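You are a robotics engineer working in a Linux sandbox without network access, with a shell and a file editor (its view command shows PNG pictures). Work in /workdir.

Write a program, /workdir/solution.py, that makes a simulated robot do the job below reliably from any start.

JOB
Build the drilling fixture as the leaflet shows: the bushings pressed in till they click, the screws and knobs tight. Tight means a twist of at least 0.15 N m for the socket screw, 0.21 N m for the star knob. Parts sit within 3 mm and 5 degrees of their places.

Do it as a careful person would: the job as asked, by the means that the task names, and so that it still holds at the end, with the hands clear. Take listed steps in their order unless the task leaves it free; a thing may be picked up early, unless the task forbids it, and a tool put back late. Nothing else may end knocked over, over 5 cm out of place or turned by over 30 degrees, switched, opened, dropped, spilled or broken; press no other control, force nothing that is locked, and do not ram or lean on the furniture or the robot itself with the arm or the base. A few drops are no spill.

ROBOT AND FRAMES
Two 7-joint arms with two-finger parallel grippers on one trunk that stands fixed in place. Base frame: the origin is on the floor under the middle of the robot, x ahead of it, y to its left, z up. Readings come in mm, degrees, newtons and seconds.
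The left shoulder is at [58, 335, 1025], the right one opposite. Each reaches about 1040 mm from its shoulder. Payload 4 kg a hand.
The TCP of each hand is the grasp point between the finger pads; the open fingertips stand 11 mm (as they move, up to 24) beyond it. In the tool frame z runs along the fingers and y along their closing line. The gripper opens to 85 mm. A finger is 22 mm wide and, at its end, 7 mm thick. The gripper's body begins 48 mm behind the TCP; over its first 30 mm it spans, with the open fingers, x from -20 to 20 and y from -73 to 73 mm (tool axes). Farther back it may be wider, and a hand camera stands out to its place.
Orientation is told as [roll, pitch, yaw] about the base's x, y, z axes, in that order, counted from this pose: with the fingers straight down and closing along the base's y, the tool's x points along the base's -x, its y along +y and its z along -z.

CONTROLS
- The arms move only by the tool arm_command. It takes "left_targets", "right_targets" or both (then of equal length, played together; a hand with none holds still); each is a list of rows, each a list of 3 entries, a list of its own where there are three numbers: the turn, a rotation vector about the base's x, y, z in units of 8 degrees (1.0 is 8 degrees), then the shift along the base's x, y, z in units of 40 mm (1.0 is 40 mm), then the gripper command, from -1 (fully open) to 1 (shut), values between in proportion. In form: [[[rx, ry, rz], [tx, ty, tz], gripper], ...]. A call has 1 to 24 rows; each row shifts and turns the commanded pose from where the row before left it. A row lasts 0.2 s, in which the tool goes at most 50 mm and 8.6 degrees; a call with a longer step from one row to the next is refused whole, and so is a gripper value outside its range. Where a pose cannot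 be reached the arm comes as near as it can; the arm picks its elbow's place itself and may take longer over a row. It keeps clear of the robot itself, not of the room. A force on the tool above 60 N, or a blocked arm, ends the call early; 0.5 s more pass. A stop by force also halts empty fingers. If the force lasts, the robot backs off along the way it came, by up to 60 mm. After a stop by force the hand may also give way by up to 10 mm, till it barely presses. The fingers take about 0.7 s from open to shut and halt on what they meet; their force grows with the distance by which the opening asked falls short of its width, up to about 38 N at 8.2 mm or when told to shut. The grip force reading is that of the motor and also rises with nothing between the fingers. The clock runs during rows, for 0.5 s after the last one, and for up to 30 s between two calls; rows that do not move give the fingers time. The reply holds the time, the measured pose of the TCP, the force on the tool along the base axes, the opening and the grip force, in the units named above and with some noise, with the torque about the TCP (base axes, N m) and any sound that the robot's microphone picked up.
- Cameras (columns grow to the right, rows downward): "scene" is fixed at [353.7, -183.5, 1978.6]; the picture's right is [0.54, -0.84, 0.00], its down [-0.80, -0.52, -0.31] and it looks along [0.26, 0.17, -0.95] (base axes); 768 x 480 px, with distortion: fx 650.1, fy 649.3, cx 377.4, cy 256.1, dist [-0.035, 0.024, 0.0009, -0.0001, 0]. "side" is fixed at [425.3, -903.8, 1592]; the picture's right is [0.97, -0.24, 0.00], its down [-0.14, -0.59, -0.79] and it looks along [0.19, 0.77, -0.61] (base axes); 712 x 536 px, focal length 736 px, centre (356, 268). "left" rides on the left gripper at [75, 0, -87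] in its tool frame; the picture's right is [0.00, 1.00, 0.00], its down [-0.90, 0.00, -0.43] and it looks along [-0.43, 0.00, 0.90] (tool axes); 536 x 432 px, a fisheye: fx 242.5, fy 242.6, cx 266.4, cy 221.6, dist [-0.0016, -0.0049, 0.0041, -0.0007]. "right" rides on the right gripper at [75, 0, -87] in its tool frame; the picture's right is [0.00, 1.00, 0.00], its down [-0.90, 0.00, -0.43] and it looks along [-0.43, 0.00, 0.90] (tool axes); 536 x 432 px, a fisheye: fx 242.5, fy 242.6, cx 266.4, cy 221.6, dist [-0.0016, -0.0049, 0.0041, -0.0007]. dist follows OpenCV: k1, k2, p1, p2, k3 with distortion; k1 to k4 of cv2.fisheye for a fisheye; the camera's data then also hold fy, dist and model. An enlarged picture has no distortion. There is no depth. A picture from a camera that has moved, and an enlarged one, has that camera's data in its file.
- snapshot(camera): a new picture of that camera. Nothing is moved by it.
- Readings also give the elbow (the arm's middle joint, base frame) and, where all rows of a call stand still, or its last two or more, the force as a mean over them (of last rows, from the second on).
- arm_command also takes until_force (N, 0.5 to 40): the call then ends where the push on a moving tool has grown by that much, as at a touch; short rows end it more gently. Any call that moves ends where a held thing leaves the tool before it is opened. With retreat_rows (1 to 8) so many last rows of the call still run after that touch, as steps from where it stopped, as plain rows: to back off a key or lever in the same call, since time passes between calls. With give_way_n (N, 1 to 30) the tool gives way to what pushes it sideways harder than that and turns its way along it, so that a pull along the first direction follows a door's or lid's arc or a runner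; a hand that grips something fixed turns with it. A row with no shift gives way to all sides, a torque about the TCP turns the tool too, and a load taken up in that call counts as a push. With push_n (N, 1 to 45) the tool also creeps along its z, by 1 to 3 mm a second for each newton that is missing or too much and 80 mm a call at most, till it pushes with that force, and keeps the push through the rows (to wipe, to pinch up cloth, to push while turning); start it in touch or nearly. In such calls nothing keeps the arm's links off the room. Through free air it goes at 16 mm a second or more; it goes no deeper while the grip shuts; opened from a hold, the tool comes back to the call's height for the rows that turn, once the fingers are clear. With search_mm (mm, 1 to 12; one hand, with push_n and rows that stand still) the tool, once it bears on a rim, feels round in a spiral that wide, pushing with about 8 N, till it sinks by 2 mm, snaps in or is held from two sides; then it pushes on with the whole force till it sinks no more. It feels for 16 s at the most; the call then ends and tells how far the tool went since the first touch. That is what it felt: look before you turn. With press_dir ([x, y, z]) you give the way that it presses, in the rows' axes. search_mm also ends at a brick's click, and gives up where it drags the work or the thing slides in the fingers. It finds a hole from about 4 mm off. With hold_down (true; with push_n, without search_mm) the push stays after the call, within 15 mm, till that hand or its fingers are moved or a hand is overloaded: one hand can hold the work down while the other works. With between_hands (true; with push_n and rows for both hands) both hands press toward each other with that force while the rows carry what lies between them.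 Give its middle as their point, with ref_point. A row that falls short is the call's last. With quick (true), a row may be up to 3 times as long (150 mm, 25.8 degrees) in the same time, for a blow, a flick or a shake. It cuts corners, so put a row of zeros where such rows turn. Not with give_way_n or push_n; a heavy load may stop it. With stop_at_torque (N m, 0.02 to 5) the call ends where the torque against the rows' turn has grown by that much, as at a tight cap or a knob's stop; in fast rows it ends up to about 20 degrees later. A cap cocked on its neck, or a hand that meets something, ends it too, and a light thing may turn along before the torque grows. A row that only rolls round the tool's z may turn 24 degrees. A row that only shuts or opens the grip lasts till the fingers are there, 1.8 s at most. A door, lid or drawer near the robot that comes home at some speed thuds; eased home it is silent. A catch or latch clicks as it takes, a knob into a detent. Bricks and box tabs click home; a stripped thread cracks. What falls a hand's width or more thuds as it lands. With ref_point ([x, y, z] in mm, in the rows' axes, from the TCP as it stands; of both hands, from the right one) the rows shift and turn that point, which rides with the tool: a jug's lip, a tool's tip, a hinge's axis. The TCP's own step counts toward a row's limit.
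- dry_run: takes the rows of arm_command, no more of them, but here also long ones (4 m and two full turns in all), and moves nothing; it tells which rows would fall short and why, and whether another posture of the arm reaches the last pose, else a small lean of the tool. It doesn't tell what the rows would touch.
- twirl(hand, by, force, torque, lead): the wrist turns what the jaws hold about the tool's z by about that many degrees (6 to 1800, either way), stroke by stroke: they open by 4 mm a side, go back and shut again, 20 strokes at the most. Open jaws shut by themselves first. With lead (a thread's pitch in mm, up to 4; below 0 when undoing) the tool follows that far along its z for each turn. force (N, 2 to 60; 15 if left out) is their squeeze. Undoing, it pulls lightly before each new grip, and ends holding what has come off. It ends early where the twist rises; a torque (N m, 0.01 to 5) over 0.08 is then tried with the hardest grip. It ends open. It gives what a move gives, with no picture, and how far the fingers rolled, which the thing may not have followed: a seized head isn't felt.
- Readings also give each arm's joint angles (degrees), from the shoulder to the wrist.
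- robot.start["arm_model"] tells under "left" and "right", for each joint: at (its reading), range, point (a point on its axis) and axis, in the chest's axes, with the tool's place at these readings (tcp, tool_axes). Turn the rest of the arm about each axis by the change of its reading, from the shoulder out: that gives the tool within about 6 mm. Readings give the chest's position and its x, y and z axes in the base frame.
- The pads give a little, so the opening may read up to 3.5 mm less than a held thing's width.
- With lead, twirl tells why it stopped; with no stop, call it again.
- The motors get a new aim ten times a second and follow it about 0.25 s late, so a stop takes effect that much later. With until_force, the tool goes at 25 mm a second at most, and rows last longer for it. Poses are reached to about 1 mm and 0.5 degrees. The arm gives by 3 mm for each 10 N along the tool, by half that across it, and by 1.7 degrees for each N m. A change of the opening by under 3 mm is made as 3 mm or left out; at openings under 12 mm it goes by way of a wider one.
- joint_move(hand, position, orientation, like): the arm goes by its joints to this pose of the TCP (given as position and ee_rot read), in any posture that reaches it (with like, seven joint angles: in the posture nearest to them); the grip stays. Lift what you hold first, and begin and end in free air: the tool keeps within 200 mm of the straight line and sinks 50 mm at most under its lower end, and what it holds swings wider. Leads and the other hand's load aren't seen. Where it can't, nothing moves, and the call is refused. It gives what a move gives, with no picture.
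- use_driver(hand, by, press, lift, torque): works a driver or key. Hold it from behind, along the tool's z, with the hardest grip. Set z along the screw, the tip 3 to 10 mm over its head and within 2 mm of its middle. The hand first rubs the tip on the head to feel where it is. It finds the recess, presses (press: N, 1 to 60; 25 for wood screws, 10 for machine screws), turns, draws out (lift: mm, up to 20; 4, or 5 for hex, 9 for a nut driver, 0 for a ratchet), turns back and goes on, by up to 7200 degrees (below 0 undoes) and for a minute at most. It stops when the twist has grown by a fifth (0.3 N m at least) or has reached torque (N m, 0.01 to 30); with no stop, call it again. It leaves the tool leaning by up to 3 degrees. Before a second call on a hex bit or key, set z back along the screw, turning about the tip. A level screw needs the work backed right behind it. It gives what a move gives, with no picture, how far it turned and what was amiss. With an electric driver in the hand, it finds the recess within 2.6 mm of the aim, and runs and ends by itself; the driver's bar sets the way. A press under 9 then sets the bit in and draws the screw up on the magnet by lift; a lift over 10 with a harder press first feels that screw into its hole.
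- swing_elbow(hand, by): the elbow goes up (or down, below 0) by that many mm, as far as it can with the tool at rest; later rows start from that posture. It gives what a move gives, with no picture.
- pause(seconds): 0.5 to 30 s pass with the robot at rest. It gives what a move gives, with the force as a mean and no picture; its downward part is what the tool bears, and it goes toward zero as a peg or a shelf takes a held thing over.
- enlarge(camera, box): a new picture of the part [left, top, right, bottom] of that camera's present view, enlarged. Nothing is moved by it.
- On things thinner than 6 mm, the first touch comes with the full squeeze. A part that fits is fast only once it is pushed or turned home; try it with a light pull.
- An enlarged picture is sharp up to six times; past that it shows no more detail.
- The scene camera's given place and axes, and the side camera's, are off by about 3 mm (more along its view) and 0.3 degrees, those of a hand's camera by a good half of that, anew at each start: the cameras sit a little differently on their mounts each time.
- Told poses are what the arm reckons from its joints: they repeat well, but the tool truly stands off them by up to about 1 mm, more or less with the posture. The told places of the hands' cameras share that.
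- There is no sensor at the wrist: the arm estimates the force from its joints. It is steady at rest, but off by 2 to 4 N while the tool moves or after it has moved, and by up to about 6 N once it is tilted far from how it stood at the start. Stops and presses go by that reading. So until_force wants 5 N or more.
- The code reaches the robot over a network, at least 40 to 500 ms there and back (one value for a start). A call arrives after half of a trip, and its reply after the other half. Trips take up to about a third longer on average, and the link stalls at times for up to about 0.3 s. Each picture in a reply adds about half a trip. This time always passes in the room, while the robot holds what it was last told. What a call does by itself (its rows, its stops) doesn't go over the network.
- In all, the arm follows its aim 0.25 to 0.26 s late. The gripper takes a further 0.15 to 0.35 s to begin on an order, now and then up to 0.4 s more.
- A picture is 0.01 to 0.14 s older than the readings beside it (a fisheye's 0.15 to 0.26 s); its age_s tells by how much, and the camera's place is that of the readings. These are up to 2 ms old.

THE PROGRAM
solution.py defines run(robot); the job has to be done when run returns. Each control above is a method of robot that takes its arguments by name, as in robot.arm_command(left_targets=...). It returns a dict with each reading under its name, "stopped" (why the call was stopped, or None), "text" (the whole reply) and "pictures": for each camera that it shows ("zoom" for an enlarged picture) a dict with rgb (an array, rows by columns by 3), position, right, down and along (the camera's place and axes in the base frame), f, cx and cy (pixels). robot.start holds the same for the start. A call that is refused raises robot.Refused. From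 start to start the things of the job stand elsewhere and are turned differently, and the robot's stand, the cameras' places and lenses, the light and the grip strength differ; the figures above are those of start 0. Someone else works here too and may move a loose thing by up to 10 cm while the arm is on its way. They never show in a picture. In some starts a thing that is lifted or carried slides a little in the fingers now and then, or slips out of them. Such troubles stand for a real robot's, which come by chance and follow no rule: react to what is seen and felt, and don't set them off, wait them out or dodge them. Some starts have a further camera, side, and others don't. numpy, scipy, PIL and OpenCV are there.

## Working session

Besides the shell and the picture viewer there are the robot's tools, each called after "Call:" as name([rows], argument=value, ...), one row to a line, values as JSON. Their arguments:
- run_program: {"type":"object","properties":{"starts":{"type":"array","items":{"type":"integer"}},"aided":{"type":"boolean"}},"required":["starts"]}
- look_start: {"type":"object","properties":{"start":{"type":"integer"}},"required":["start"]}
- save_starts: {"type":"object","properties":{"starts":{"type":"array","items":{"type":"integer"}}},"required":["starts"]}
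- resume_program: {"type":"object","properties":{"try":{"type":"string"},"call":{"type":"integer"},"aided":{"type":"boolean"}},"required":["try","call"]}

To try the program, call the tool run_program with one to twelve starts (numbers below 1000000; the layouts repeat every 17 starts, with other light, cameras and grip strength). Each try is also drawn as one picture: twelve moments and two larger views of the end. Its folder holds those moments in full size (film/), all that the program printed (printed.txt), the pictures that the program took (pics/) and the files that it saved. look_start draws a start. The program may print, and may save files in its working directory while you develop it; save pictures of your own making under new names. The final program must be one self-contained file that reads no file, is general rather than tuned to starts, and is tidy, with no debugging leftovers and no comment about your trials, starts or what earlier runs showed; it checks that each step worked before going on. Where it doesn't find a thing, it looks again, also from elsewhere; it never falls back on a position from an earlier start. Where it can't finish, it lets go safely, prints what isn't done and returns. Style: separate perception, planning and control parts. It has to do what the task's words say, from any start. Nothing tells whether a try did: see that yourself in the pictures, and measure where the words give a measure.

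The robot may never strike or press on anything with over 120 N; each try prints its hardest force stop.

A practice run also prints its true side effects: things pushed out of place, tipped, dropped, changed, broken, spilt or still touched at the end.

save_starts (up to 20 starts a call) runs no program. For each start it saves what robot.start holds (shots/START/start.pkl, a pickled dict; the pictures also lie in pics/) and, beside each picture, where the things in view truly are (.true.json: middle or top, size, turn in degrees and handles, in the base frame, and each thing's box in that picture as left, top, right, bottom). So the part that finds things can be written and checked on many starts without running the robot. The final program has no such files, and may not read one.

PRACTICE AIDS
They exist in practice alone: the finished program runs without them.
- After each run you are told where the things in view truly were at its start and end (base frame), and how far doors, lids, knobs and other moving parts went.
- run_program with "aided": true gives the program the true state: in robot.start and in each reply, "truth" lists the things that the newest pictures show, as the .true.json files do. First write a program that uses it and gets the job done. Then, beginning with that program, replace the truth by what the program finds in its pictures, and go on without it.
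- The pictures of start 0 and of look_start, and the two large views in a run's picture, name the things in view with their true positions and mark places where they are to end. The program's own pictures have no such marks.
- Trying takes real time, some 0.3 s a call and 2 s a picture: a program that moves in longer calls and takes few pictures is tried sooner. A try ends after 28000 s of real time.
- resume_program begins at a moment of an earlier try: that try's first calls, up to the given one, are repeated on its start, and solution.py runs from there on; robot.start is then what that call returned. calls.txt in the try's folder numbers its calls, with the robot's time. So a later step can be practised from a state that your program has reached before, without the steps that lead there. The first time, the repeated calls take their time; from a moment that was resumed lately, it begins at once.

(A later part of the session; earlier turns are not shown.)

```bash
cd /workdir; cat src/g_job.py
```

```text
class Job:
    def __init__(self, robot):
        self.rig, self.world = Rig(robot), World()
        self.lookout = Lookout(self.rig, self.world)
        self.parts = {}
        self.finished = set()
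        self.base_home = None       # where on the board the base stood before it was drawn near

    @property
    def base(self):
        return self.world.the(BASE).pose

    def build(self):
        self.lookout.get_bearings()
        self.complete(BRIDGE_SEAT)
        for seat in SCREW_SEATS:
            self.persist(partial(self.mount, seat, []))
        self.persist(self.draw_base_near)
        for seat in SEATS[1:]:
            self.complete(seat)

    def complete(self, seat):
        """Mounts a part and presses or turns it home."""
        tried = []
        fasten = self.tighten if seat.kind in THREADS else self.press
        self.persist(lambda: self.mount(seat, tried) and (seat.rest == 0 or fasten(seat)))

    def persist(self, step, attempts=15):
        """Repeats a step until it tells that it is done; the last of so many setbacks is passed on."""
        for _ in range(2 * attempts + 5):
            try:
                if step():
                    return
            except Setback as setback:
                print(f"Setback: {setback}.")
                attempts -= 1
                self.let_go()
                if attempts == 0:
                    raise
                with suppress(Setback):
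                    self.lookout.review_base()
        raise Setback("a step leads nowhere")

    def let_go(self):
        """Lays down what the hands hold and takes them off the work."""
        for hand in self.rig.hands:
            if hand.load is not None and hand.holds_something():
                with suppress(Setback):
                    hand.partner.retire(self.world)
                    self.lookout.track_base(self.rig.overhead)
                with suppress(Setback):
                    self.lay_down(hand, plan_put_aside(hand.arm, hand.load, hand.grasp, hand.origin, self.world))
            self.world.forget(hand.load)
            hand.load = None
            with suppress(Setback):
                if hand.holds_something():
                    hand.set_opening(hand.gap + 9)
                if hand_room(hand.pose, max(hand.gap, 0), self.world) < 25:
                    hand.rise()

    def mount(self, seat, tried):
        """Takes a part to its seat or, failing that, to a better place; tells whether it is seated."""
        if seat in self.parts:
            return True
        self.lookout.review()
        if not self.world.loose(seat.kind):
            self.lookout.search(seat.kind)

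        def claim(thing):
            x, y, _ = apply(inverse(self.base), thing.middle)
            return abs(x) < 75 and abs(y) < 120, y * seat.place[1]

        thing = max(self.world.loose(seat.kind), key=claim)
        hand, transfer = self.fetch(thing, seat.pose(self.base, seat.release), tried)
        if transfer.fitting:
            self.insert(hand, seat, transfer.put)
        else:
            self.lay_down(hand, transfer.put)
        return transfer.fitting

    def fetch(self, thing, goal, tried, keep_free=()):
        """Measures a part, plans its next transfer and picks it up."""
        arm = plan_transfer(thing, goal, self.world, self.rig.arms, keep_free, tried).arm
        self.lookout.clear_view()
        self.lookout.measure(thing, self.rig.hand_of(arm) if arm else self.lookout.nearest_hand(thing.middle))
        transfer = plan_transfer(thing, goal, self.world, self.rig.arms, keep_free, tried)
        if transfer.arm is None or (thing.kind.small and transfer.grasp.cost > SHAKY + 0.15 * len(tried)):
            if thing.kind in BARS and not keep_free and apply(inverse(self.base), thing.middle)[0] > 75:
                self.persist(self.draw_base_near, 3)
            if self.push(thing, useful_pushes(thing, self.world), tried) or transfer.arm is None:
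                raise Setback(f"the fingers cannot get at the {thing.kind.name}")
        hand, grasp = self.rig.hand_of(transfer.arm), transfer.grasp
        tried.append(transfer.pick)
        hand.partner.retire(self.world)
        hand.set_opening(grasp.opening)
        hand.travel(shifted(transfer.pick, HOVER * UP), self.world)
        thing.pose = self.lookout.confirm(thing, hand) @ transfer.pick @ inverse(grasp.tool)
        self.take_hold(hand, thing.pose @ grasp.tool, apply(thing.pose, thing.kind.shape.corners)[:, 2].max())
        if not (0.5 * grasp.width if transfer.fitting else 5) < hand.gap < grasp.opening - 1:
            raise Setback(f"the fingers missed the {thing.kind.name}")
        hand.load, hand.grasp, hand.origin = thing, replace(grasp, tool=inverse(thing.pose) @ hand.pose), thing.pose
        hand.rise()
        tried.append(transfer.put)
        return hand, transfer

    @staticmethod
    def reach_down(hand, tool, top):
        """Lowers the open fingers past the top of a thing to a pose."""
        tips = apply(tool, [(x, 0, tip_reach(hand.gap)) for x in (-11, 11)])
        above = shifted(tool, np.clip(top + 3 - tips[:, 2].min(), 0, HOVER) * UP)
        if hand.creep(above, 5):
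            hand.trim(above, apply(above, 20 * UP))
            hand.creep(tool)
        if pose_gap(hand.pose, tool)[0] > 2.5:
            raise Setback("the fingers met something on their way down")

    def take_hold(self, hand, tool, top):
        self.reach_down(hand, tool, top)
        hand.set_opening(0)

    def lay_down(self, hand, tool):
        if tool is None:
            raise Setback("there is no room to lay a part down")
        thing = hand.load
        hand.travel(shifted(tool, HOVER * UP), self.world)
        if hand.creep(shifted(tool, 15 * UP), 5):
            hand.creep(shifted(tool, -1.2 * UP))
        hand.set_opening(hand.gap + 9)
        thing.pose = self.world.without(thing).settle(thing.kind, thing.pose)
        if thing.kind in BARS and abs(tool[2, 1]) > 0.35:
            hand.glide(shifted(hand.pose, -24 * tool[:3, 2]), 3)
        hand.rise()

    def insert(self, hand, seat, tool):
        """Brings the held part over its seat, lines it up under the eyes of both hands and lets it in."""
        thing, lookout = hand.load, self.lookout
        hand.travel(shifted(tool, (seat.entry + 18 - seat.release) * UP), self.world)
        lookout.post_watcher(hand, seat.pose(self.base, seat.entry)[:3, 3])
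        for aside in (0 * EX, 0 * EX, *(0.9 * bearing(azimuth, 90) for azimuth in (0, 180, 90, 270))):
            base = lookout.base_seen_by(hand)
            agreed = base @ inverse(lookout.base_seen_by(hand.partner))
            self.line_up(hand, seat, shifted(base, aside), agreed)
            hand.creep(shifted(hand.pose, (seat.pose(base, seat.release) - thing.pose)[2, 3] * UP), 1.5,
                       11 if seat.kind is SCREW else 20)
            height = (thing.pose - seat.pose(base))[2, 3]
            if height < max(seat.release + 2, seat.entry - 5 if seat.kind.small else 0):
                break
            hand.rise(seat.entry + 6 - height)
        else:
            raise Setback(f"the {seat.name} does not go in")
        hand.set_opening(hand.gap + 9)
        hand.rise(30)
        thing.pose = shifted(thing.pose, (min(seat.rest, height) - height) * UP)
        thing.built_in, self.parts[seat] = True, thing
        self.check_seated(seat, lookout.pair_of_views(thing, hand, agreed), base)
        if seat.rest == 0:
            self.finished.add(seat)

    def check_seated(self, seat, views, base):
        """The pose over its seat of a mounted part; one that is not there counts as loose again."""
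        thing = self.parts[seat]
        over = self.lookout.seated(seat, thing, views, base)
        if over is None:
            over = self.lookout.inspect(seat, thing)
        if over is None:
            self.world.forget(self.parts.pop(seat))
            self.finished.discard(seat)
            raise Setback(f"the {seat.name} is not in its seat")
        thing.pose = seat.pose(self.base) @ over
        return over

    def line_up(self, hand, seat, base, agreed):
        """Moves the held part until both cameras show it just over its seat."""
        thing = hand.load
        ends = np.outer((1, -1), EY * (0 if seat.kind.small else 90)) + thing.kind.shape.corners[:, 2].min() * UP
        for weight in (1, 0.7, 0.5, 0.4, 0.3, 0.2, 0.2):
            self.lookout.measure_load(hand, agreed, weight)
            wanted = upright_like(thing.pose, seat.pose(base, seat.entry + 4), seat.kind)
            miss = apply(thing.pose, ends) - apply(wanted, ends)
            if np.linalg.norm(miss * (1, 1, 0.4), axis=1).max() < 0.65 and pose_gap(thing.pose, wanted)[1] < 1.5:
                return
            tool = wanted @ hand.grasp.tool
            lowest = shifted(tool, (seat.release - seat.entry - 2) * UP)
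            if hand_room(lowest, hand.gap, self.world.without(thing)) < -1 or hand.falls_short([tool, lowest]):
                raise Setback(f"the {seat.name} sits badly in the fingers")
            hand.glide(shifted(tool, max(miss[:, 2].min() - 3, 0) * UP), 8)
            hand.trim(tool, apply(wanted, ends))
        raise Setback(f"the {seat.name} does not keep still in the fingers")

    def draw_base_near(self):
        """Slides the base to where the upright hands reach all of it, after clearing the way."""
        self.lookout.review()
        if self.base_home is None:
            self.base_home = inverse(self.world.the(BOARD).pose) @ self.base
        return self.slide_base(plan_work_place(self.world, self.rig.arms), 12)

    def put_base_back(self, tolerances):
        self.lookout.review()
        return self.slide_base(self.world.the(BOARD).pose @ self.base_home, next(tolerances))

    def slide_base(self, goal, tolerance):
        """Moves a part out of the base's way or else the base by its bridge; tells whether it was there."""
        if mismatch(BASE, self.base, goal) < tolerance:
            return True
        swept = [Thing(BASE, pose) for pose in line(self.base, goal, 50)]
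        for thing in [t for kind in PARTS for t in self.world.loose(kind)]:
            if room(apply(thing.pose, thing.kind.shape.points), World(swept)) < 8:
                hand, transfer = self.fetch(thing, None, [], swept)
                self.lay_down(hand, transfer.put)
                return False
        bridge = self.parts.get(BRIDGE_SEAT)
        if bridge is None:
            base = self.world.the(BASE)
            if not self.push(base, [(base.middle, (goal - base.pose)[0, 3] * base.pose[:3, 0])], []):
                raise Setback("the base cannot be pushed along")
            return True
        transfer = plan_slide(bridge, goal @ inverse(self.base), self.world, self.rig.arms)
        if transfer.arm is None:
            raise Setback("the fingers cannot get at the bridge")
        hand = self.rig.hand_of(transfer.arm)
        hand.set_opening(transfer.grasp.opening)
        hand.travel(shifted(transfer.pick, HOVER * UP), self.world)
        self.take_hold(hand, transfer.pick, bridge.pose[2, 3] + 26)
        start = hand.pose
        lag = 3.2 * unit((goal - self.base)[:3, 3])
        hand.creep(shifted(goal @ inverse(self.base) @ start, lag), 5, 22)
        self.world.move(self.world.the(BASE), levelled(hand.pose @ inverse(start) @ self.base))
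        hand.set_opening(transfer.grasp.opening + 4)
        hand.rise()
        return False

    def push(self, thing, pushes, tried):
        """Makes the first of some pushes (point, shift) for which the shut fingers have room; tells if there was one."""
        plans = ((shift, plan_push(thing, point, shift, self.world, self.rig.arms)) for point, shift in pushes)
        shift, plan = next(((shift, plan) for shift, plan in plans if plan), (None, None))
        if plan is None:
            return False
        arm, start, end = plan
        tried.append(start)
        hand = self.rig.hand_of(arm)
        hand.partner.retire(self.world)
        hand.set_opening(0)
        hand.travel(shifted(start, HOVER * UP), self.world)
        if hand.creep(start, 4):
            hand.creep(end, 4, 20)
            thing.pose = shifted(thing.pose, shift + (hand.pose - end)[:3, 3] * (1, 1, 0))
            hand.glide(shifted(hand.pose, -4 * unit(shift)))
        hand.rise()
        return True

    def hover_over(self, seat, opening):
        """Brings a hand upright over a seated part; gives the hand, the seat as it sees it and the part's pose over that."""
        thing = self.parts[seat]
        hand = self.lookout.nearest_hand(thing.middle)
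        above = hand.arm.aimed(seat.pose(self.base, seat.kind.shape.top + 58)[:3, 3], -UP, 0)
        hand.partner.retire(self.world)
        hand.set_opening(opening)
        hand.travel(above, self.world)
        base = self.lookout.base_seen_by(hand)
        self.lookout.note(self.world.the(BASE), base)
        over = self.check_seated(seat, [hand.camera.look_at(thing)], base)
        hand.travel(above, self.world)
        return hand, seat.pose(base), over

    def press(self, seat):
        """Presses a bushing till it clicks, or the pin till it is down; tells whether it is home."""
        hand, home, over = self.hover_over(seat, 0)
        height = over[2, 3]
        if seat.kind is PIN and height < 0.8:
            self.finished.add(seat)
        if height < 2.2 and seat in self.finished:
            return True
        top = apply(home, (height + seat.kind.shape.top) * UP)
        touching = hand.arm.aimed(top + tip_reach(0) * UP, -UP, 0)
        hand.glide(shifted(touching, 5 * UP), 10)
        clicks = self.rig.clicks
        hand.creep(shifted(touching, -(height + 5) * UP), 1.5)
        for force in (25, 45, 45):
            if self.rig.clicks == clicks:
                hand.follow([hand.pose] * 10, push_n=force)
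        for _ in range(4):
            if self.rig.clicks == clicks and hand.reading("contact_force")[2] < 53:
                hand.follow([shifted(hand.pose, -1.2 * UP)] * 3)
        hand.rise()
        if self.rig.clicks > clicks or seat.kind is PIN:
            self.finished.add(seat)
        if seat not in self.finished:
            raise Setback(f"the {seat.name} has not clicked")
        return False

    def tighten(self, seat):
        """Turns a screw or a knob down its thread; tells whether it is down and has borne its twist."""
        thread = THREADS[seat.kind]
        hand, home, over = self.hover_over(seat, seat.kind.shape.size[0] + 12)
        height, lean = over[2, 3], home[:3, :2] @ over[:2, 3]
        if height < 2.5 and seat in self.finished:
            return True
        self.finished.discard(seat)
        grip = min(height, seat.rest) + seat.kind.shape.top - thread.depth + tip_reach(thread.width)
        tools = [home @ pose_of(grip * UP, turn(spin * UP) @ levelled(over)[:3, :3] @ FINGERS_DOWN)
                 for spin in range(0, 360, 60)]
        tool = min(tools, key=lambda t: abs(hand.arm.twist(t)) - 100 * (t[:3, 1] @ lean) ** 2)
        hand.glide(shifted(tool, 25 * UP))
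        self.reach_down(hand, tool, home[2, 3] + height + seat.kind.shape.top)
        run = 0
        while run < height + 1.2 * thread.pitch:
            rolled, resists = hand.twirl(by=900, force=30, lead=thread.pitch, torque=0.33)
            run = np.inf if resists else run + rolled / 360 * thread.pitch
            upright = turned(hand.pose, swing(hand.pose[:3, 2], -UP))[:3, :3]
            hand.creep(pose_of(tool[:3, 3] - min(run, np.clip(height, 0, seat.rest)) * UP, upright))
        if seat.kind is SCREW:
            hand.twirl(by=200, force=60, torque=0.4)
        twists = [0, 0]
        while len(twists) < 13 and twists[-2] < thread.tight + 0.03:
            twists = sorted(twists + [hand.twist_borne(6 if seat.kind is SCREW else 3)])
        hand.rise()
        self.lookout.review_base()
        if twists[-2] < thread.tight:
            raise Setback(f"the {seat.name} bears only {twists[-2]:.2f} N m")
        print(f"The {seat.name} bears {twists[-2]:.2f} N m.")
        self.finished.add(seat)
        return False

    def finish(self):
        """Puts the base back, takes the hands clear and looks the fixture over."""
        if self.base_home is not None:
            try:
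                self.persist(partial(self.put_base_back, itertools.count(2.0)), 5)
            except Setback:
                print("Not done: the base is not back in its place.")
        for seat, thing in list(self.parts.items()):
            with suppress(Setback):
                self.lookout.clear_view()
                self.check_seated(seat, [self.rig.overhead.look_at(thing)], self.base)
        with suppress(Setback):
            self.lookout.clear_view()
        undone = [seat.name for seat in SEATS if seat not in self.finished]
        print(f"Not done: {', '.join(undone)}." if undone else "The drilling fixture is built.")


def run(robot):
    job = Job(robot)
    try:
        job.build()
    except Setback as setback:
        print(f"Giving up: {setback}.")
        job.let_go()
    job.finish()
```

```bash
cd /workdir; cat src/f_lookout.py
```

```text
# ======================================================================================
# The job: keeping track of things, and building the fixture
# ======================================================================================


def near_to(wanted, weight=0.05):
    return lambda direction: weight * angle_between(direction, wanted)


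class Lookout:
    """Points the cameras and keeps the world up to date."""

    def __init__(self, rig, world):
        self.rig, self.world = rig, world
        self.mirages = []       # sightings that a closer look did not bear out
        self.first_trust = {}   # the credit that the board, the base and the leaflet had at first

    def nearest_hand(self, point):
        return min(self.rig.hands, key=lambda hand: length(hand.arm.shoulder - point))

    def clear_view(self):
        """Takes both hands aside, in whichever order they make way for each other."""
        left, right = self.rig.hands
        with suppress(Setback):
            left.retire(self.world)
        right.retire(self.world)
        left.retire(self.world)

    def look_from_anywhere(self, attempt, point, radius):
        """What attempt(camera) gives from overhead or, where that is nothing, from either hand over a point."""
        self.clear_view()
        result = attempt(self.rig.overhead)
        for hand in self.rig.hands:
            if not result:
                with suppress(Setback):
                    hand.go_to_see(point, radius, near_to(UP), self.world)
                    result = attempt(hand.camera)
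                hand.retire(self.world)
        return result

    def get_bearings(self):
        """Finds the base, the board and the leaflet, and corrects all cameras on the base."""
        world, overhead = self.world, self.rig.overhead
        ahead = np.mean([arm.shoulder for arm in self.rig.arms], axis=0) + (650, 0, -275)
        world.add(BENCH, pose_of(ahead + 150 * UP))     # keeps the hands high until the bench has been seen
        things = self.look_from_anywhere(partial(self.survey, ahead), ahead, 400)
        if things is None:
            raise Setback("the fixture's base on its board is nowhere to be seen")
        world.things = things
        bench, base, *scenery = things
        true_base = blend(*(self.calibrate(hand) for hand in self.rig.hands), 0.5)
        correction = true_base @ inverse(base.pose)
        view = overhead.look_at(base)
        from_overhead = fit(BASE, base.pose, [view], spread((8, 8, 25), 0, 2), 12)
        if agreement(BASE, from_overhead, [view]) > LIKELY:
            overhead.error = inverse(overhead.mount) @ true_base @ inverse(from_overhead) @ view.camera
        base.pose = true_base
        for thing, depth in zip(scenery, (0, 9)):
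            guess = correction @ thing.pose
            sight = (guess - overhead.pose)[:3, 3]
            guess = shifted(guess, sight * (base.pose[2, 3] - depth - guess[2, 3]) / sight[2])
            thing.pose = fit(thing.kind, guess, [overhead.look_at(thing)], spread((6, 6, 0), 0, 2), 12, [base])
        bench.pose = shifted(world.the(BOARD).pose, -9 * UP)

    @staticmethod
    def survey(ahead, camera):
        """The bench, the base, the board and, if it shows, the leaflet, as a camera has them; or None."""
        for height in (0, 45, -45, 90, -90):
            overview = camera.look(ahead, 900)
            for _, rough in find(BASE, overview, World([Thing(BENCH, pose_of(ahead + height * UP))]), ahead, 420)[:1]:
                view = camera.look_at(Thing(BASE, rough))
                poses = [fit(BASE, turned(levelled(rough), turn(flip * UP)), [view], spread((8, 8, 25), 0, 2), 8)
                         for flip in (0, 180)]
                trust, pose = ranked((agreement(BASE, pose, [view]), pose) for pose in poses)[0]
                seen = World([Thing(BENCH, shifted(pose, -9 * UP)), Thing(BASE, pose)])
                for kind, within in ((BOARD, 160), (LEAFLET, 600)):
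                    sightings = find(kind, overview, World(seen.things[:1]), pose[:3, 3], within)
                    like_base = [p for t, p in sightings if t > 0.45 and pose_gap(p, pose)[1] < 70]
                    seen.things += [Thing(kind, levelled(p)) for p in like_base[:1]]
                if trust > LIKELY and seen.loose(BOARD):
                    return seen.things
        return None

    def calibrate(self, hand):
        """Corrects a hand's camera from views of the base, and tells where that camera has the base."""
        base = self.world.the(BASE)
        toward = hand.arm.shoulder - base.middle
        azimuth = np.degrees(np.arctan2(toward[1], toward[0]))
        cameras, seen = [], []
        for aside, slope, twist in ((0, 15, -100), (75, 45, -30), (-75, 45, 30), (0, 15, 100),
                                    (40, 30, 70), (-40, 30, -70), (0, 30, 0)):
            if len(seen) == 4:
                break
            with suppress(Setback):
                hand.go_to_see(base.middle, 110, near_to(bearing(azimuth + aside, slope)), self.world, twists=[twist])
                view = hand.camera.look_at(base)
                pose = fit(BASE, base.pose, [view], spread(8, 0.5, 1), 16)
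                if agreement(BASE, pose, [view]) > 0.62:
                    cameras.append(view.camera)
                    seen.append(pose)
        if len(seen) < 3:
            raise Setback(f"the {hand.name} camera does not make out the base")
        hand.camera.error, pose = solve_mount(cameras, seen)
        hand.retire(self.world)
        return pose

    def missing(self, kind):
        return PARTS[kind] - sum(thing.kind is kind for thing in self.world.things)

    def review(self):
        """Checks from overhead that the loose things are where they were, and seeks those that are not."""
        self.review_base()
        for leaflet in self.world.loose(LEAFLET):
            self.track(leaflet, self.rig.overhead)
        for thing in [t for kind in PARTS for t in self.world.loose(kind)]:
            view, others = self.rig.overhead.look_at(thing), self.world.without(thing).things
            if Outline(thing.kind, thing.pose, view, others).share_shown > 0.5:
                pose = fit(thing.kind, thing.pose, [view], spread((2, 2, 0), 1, 2), 4, others)
                if credit(thing.kind, pose, [view], others) < 0.6:
                    self.world.forget(thing)
        wanted = [kind for kind in PARTS if self.missing(kind)]
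        if wanted:
            centres = [c for c in self.tiles(220, 260) if np.ptp(self.rig.overhead.frame(c, 170), axis=0).min() > 60]
            views = [self.rig.overhead.look(centre, 170) for centre in centres]
            for kind in wanted:
                self.take_in(kind, views, self.rig.overhead)

    def review_base(self):
        if not self.look_from_anywhere(self.track_base, self.world.the(BASE).middle, 200):
            raise Setback("the fixture's base is not where it was")

    def track_base(self, camera):
        self.track(self.world.the(BOARD), camera)
        return self.track(self.world.the(BASE), camera)

    def track(self, thing, camera):
        """Follows a thing that stands level to where it is now; tells whether it was to be seen."""
        kind, others = thing.kind, [t for t in self.world.things if t.built_in]
        doubt = spread((8, 8, 0), 0, 600 / kind.shape.radius)
        trust, pose = refit(kind, thing.pose, [camera.look_at(thing, 30)], doubt, others)
        if trust < self.first_trust.setdefault(kind, trust) - 0.1:
            trust, pose = ranked([(trust + 0.05, pose), *find_slid(thing, camera.look_at(thing, 160), others)])[0]
        if trust > 0.45:
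            self.note(thing, pose)
        return trust > 0.45

    def note(self, thing, pose):
        """Takes a sighting of a thing that stands level as its new place if it has plainly moved."""
        pose = levelled(shifted(pose, (thing.pose - pose)[2, 3] * UP))
        if mismatch(thing.kind, pose, thing.pose) > thing.kind.shape.radius / 100:
            self.world.move(thing, pose)

    def tiles(self, depth, width):
        """Points spread over the bench around the board, the nearest to its middle first."""
        points = [(x, y, 0) for x in np.arange(-210 + depth / 2, 230, depth) for y in np.arange(-2, 2.1) * width]
        return apply(self.world.the(BOARD).pose, sorted(points, key=length))

    def take_in(self, kind, views, camera):
        """Adds to the world what the views show of a kind and a closer look bears out."""
        sightings = ranked(sighting for view in views for sighting in find(kind, view, self.world))
        checked, confirmed = [], []
        for trust, pose in sightings:
            middle = apply(pose, kind.shape.middle)
            enough = sum(t > 0.7 for t, _ in confirmed) >= self.missing(kind)
            if trust < (0.35 if kind.small else 0.25) or enough or len(checked) == self.missing(kind) + 3:
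                break
            if all(length((middle - other)[:2]) > min(kind.shape.radius, 25) for other in checked):
                checked.append(middle)
                view = camera.look_at(Thing(kind, pose), 20)
                closer = find(kind, view, self.world, middle, 35)[:1]
                if kind in BARS and closer and closer[0][0] < SURE:
                    closer.append(fit_askew(kind, closer[0][1], [view], self.world.things))
                confirmed += ranked(closer)[:1]
        for trust, pose in ranked(confirmed):
            thing = Thing(kind, pose)
            doubted = sum(m.kind is kind and length(m.middle - thing.middle) < 10 for m in self.mirages)
            parts = World(t for t in self.world.things if t.kind.small or t.kind is kind)
            if (self.missing(kind) and trust > LIKELY + 0.1 * doubted
                    and room(apply(pose, kind.shape.points), parts) > -2):
                self.world.things.append(thing)

    def search(self, kind):
        """Looks over the bench with the hands' cameras until one such part has turned up."""
        for side, centre in itertools.product((70, -70), self.tiles(220, 210)):
            hand = self.nearest_hand(centre)
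            hand.partner.retire(self.world)
            with suppress(Setback):
                hand.go_to_see(centre, 110, near_to(bearing(180 + side, 20)), self.world)
                self.take_in(kind, [hand.camera.look(centre, 170)], hand.camera)
            if self.world.loose(kind):
                return
        raise Setback(f"no {kind.name} is to be seen")

    def views_around(self, thing, hand):
        """Two views of a thing from different sides."""
        views = []

        def dislike(direction):
            apart = sum(abs(angle_between(direction, view.eye - thing.middle) - 45) for view in views)
            return (apart + 0.5 * abs(angle_between(direction, UP) - 25)) / 15

        for _ in range(2):
            hand.go_to_see(thing.middle, thing.kind.shape.radius, dislike, self.world, self.world.without(thing).things)
            views.append(hand.camera.look_at(thing, 28))
        return views

    def measure(self, thing, hand):
        """Takes the pose of a loose part with the camera of the hand that is to fetch it."""
        kind, others = thing.kind, self.world.without(thing)
        views = self.views_around(thing, hand)
        doubt = spread(3, 6, 6) if kind.small else spread(3, (2, 5), 2, thing.pose[:3, :3])
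        starts = [thing.pose] + [pose for _, pose in find(kind, views[0], others, thing.middle, 30)[:2]]
        poses = [fit(kind, start, views, doubt, 5 if kind.small else 8, others.things) for start in starts]
        if kind in BARS:
            poses += [fit_askew(kind, start, views, others.things)[1] for start in starts[:2]]
        best = max(poses, key=lambda pose: credit(kind, pose, views, others.things))
        trust, pose = refit(kind, best, views, doubt, others.things)
        if trust < LIKELY:
            self.world.forget(thing)
            self.mirages.append(thing)
            raise Setback(f"the {kind.name} is not where it was seen")
        thing.pose = self.rested(kind, pose, others)
        if kind.small:
            board = self.world.the(BOARD)
            board.pose = fit(BOARD, board.pose, views, spread((0.3, 0.3, 0), 0, 0), 2, self.world.without(board).things)

    @staticmethod
    def rested(kind, pose, world):
        """A measured pose, put right by the surface under it if it fairly agrees with that or is sunk into it."""
        rest = world.settle(kind, levelled(pose) if angle_between(pose[:3, 2], UP) < 3.5 else pose)
        sunk = apply(pose, kind.shape.corners)[:, 2].min() < apply(rest, kind.shape.corners)[:, 2].min()
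        return rest if mismatch(kind, rest, pose) < (4.5 if sunk else 2) else pose

    def confirm(self, thing, hand):
        """A last look from over a grasp; gives the small change that puts the part's pose right."""
        others = self.world.without(thing).things
        view = hand.camera.look_at(thing)
        pose = fit(thing.kind, thing.pose, [view], spread((1, 1, 0), 0, 0.5), 3, others)
        hidden = Outline(thing.kind, pose, view, others).share_shown < 0.35
        if not hidden and credit(thing.kind, pose, [view], others) < 0.45:
            self.world.forget(thing)
            raise Setback(f"the {thing.kind.name} is no longer where it was")
        return np.eye(4) if hidden else pose @ inverse(thing.pose)

    def measure_load(self, hand, agreed, weight):
        """Finds out how a part sits in the fingers; unless it has plainly slid, the new look has so much weight."""
        thing, axes = hand.load, hand.pose[:3, :3]
        doubt = spread((3, 0.7, 3), (1, 10), 1, axes) if thing.kind.small else spread((4, 0.7, 3), (1, 3), 0.5, axes)
        trust, pose = refit(thing.kind, thing.pose, self.pair_of_views(thing, hand, agreed), doubt,
                            self.world.without(thing).things)
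        if trust < 0.45:
            raise Setback(f"the {thing.kind.name} cannot be made out in the fingers")
        if mismatch(thing.kind, pose, thing.pose) < 2:
            pose = blend(thing.pose, pose, weight)
        thing.pose, hand.grasp = pose, replace(hand.grasp, tool=inverse(pose) @ hand.pose)

    def base_seen_by(self, hand):
        """The base's pose as a hand's camera has it from where that hand stands."""
        base = self.world.the(BASE)
        others = self.world.without(base).things
        view = hand.camera.look_at(base, 0)
        pose = fit(BASE, base.pose, [view], spread((2, 2, 1), 0.15, 0.7), 7, others)
        outline = Outline(BASE, pose, view, others)
        if outline.share_shown < 0.08:
            return base.pose
        if outline.agreement() < 0.6:
            view = hand.camera.look_at(base, 60)
            trust, pose = refit(BASE, pose, [view], spread((12, 12, 0.5), 0.1, 5), others)
            if trust < 0.5:
                raise Setback("the fixture's base is not where it was")
        return pose

    def post_watcher(self, hand, point):
        """Puts the other hand where it will see the held part from a second side once that is just over a point."""
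        thing, lowered = hand.load, (point[2] + 4 - hand.load.pose[2, 3]) * UP
        own = unit(hand.camera.pose[:3, 3] + lowered - point)
        fingers = Thing(gripper(round(hand.gap)), shifted(hand.pose, lowered))
        screens = World([fingers, *self.world.without(thing).things])
        marks = apply(shifted(thing.pose, lowered), thing.kind.shape.points[::23])

        def dislike(direction):
            return (3 * (direction @ own) ** 2 + np.interp(angle_between(direction, UP), (0, 60, 70), (2.3, 0, 1.5))
                    + 10 * share_hidden(marks + 2 * direction, direction, screens) ** 3)

        hand.partner.go_to_see(point, 59 if thing.kind.small else 130, dislike, self.world)

    @staticmethod
    def pair_of_views(thing, hand, agreed):
        """Views of a thing from both hands; agreed takes the partner's reckoning over into the hand's."""
        views = [hand.camera.look_at(thing), hand.partner.camera.look_at(thing)]
        views[1].camera = agreed @ views[1].camera
        return views

    def seated(self, seat, thing, views, base):
        """The pose over its seat of a part that the views show in that seat, straight or else leaning, or None."""
        kind, others = seat.kind, self.world.without(thing).things
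        doubt = spread((0.05, 0.05, 3), 0.2, 12) if kind.small else spread((0.5, 0.5, 2), 1, 0.3)
        guess = upright_like(thing.pose, seat.pose(base, (thing.pose - seat.pose(base))[2, 3]), kind)
        trust, pose = refit(kind, guess, views, doubt, others)
        if kind.small and trust < 0.7:
            leaning = refit(kind, guess, views, spread((1.1, 1.1, 2.5), 3.5, 12), others)
            trust, pose = leaning if leaning[0] > max(trust + 0.15, 0.7) else (trust, pose)
        over = inverse(seat.pose(base)) @ pose
        play = 1 + 1.5 * kind.small * ramp(over[2, 3], 3, 8)
        straight = length(over[:2, 3]) < 2.5 * play and angle_between(over[:3, 2], UP) < 6 * play
        return over if trust > 0.5 and straight and over[2, 3] < seat.entry - 2 else None

    def inspect(self, seat, thing):
        """Like seated, but from two close views that are taken for the purpose."""
        self.review_base()
        hand = self.nearest_hand(thing.middle)
        views = self.views_around(thing, hand)
        return self.seated(seat, thing, views, self.base_seen_by(hand))
```

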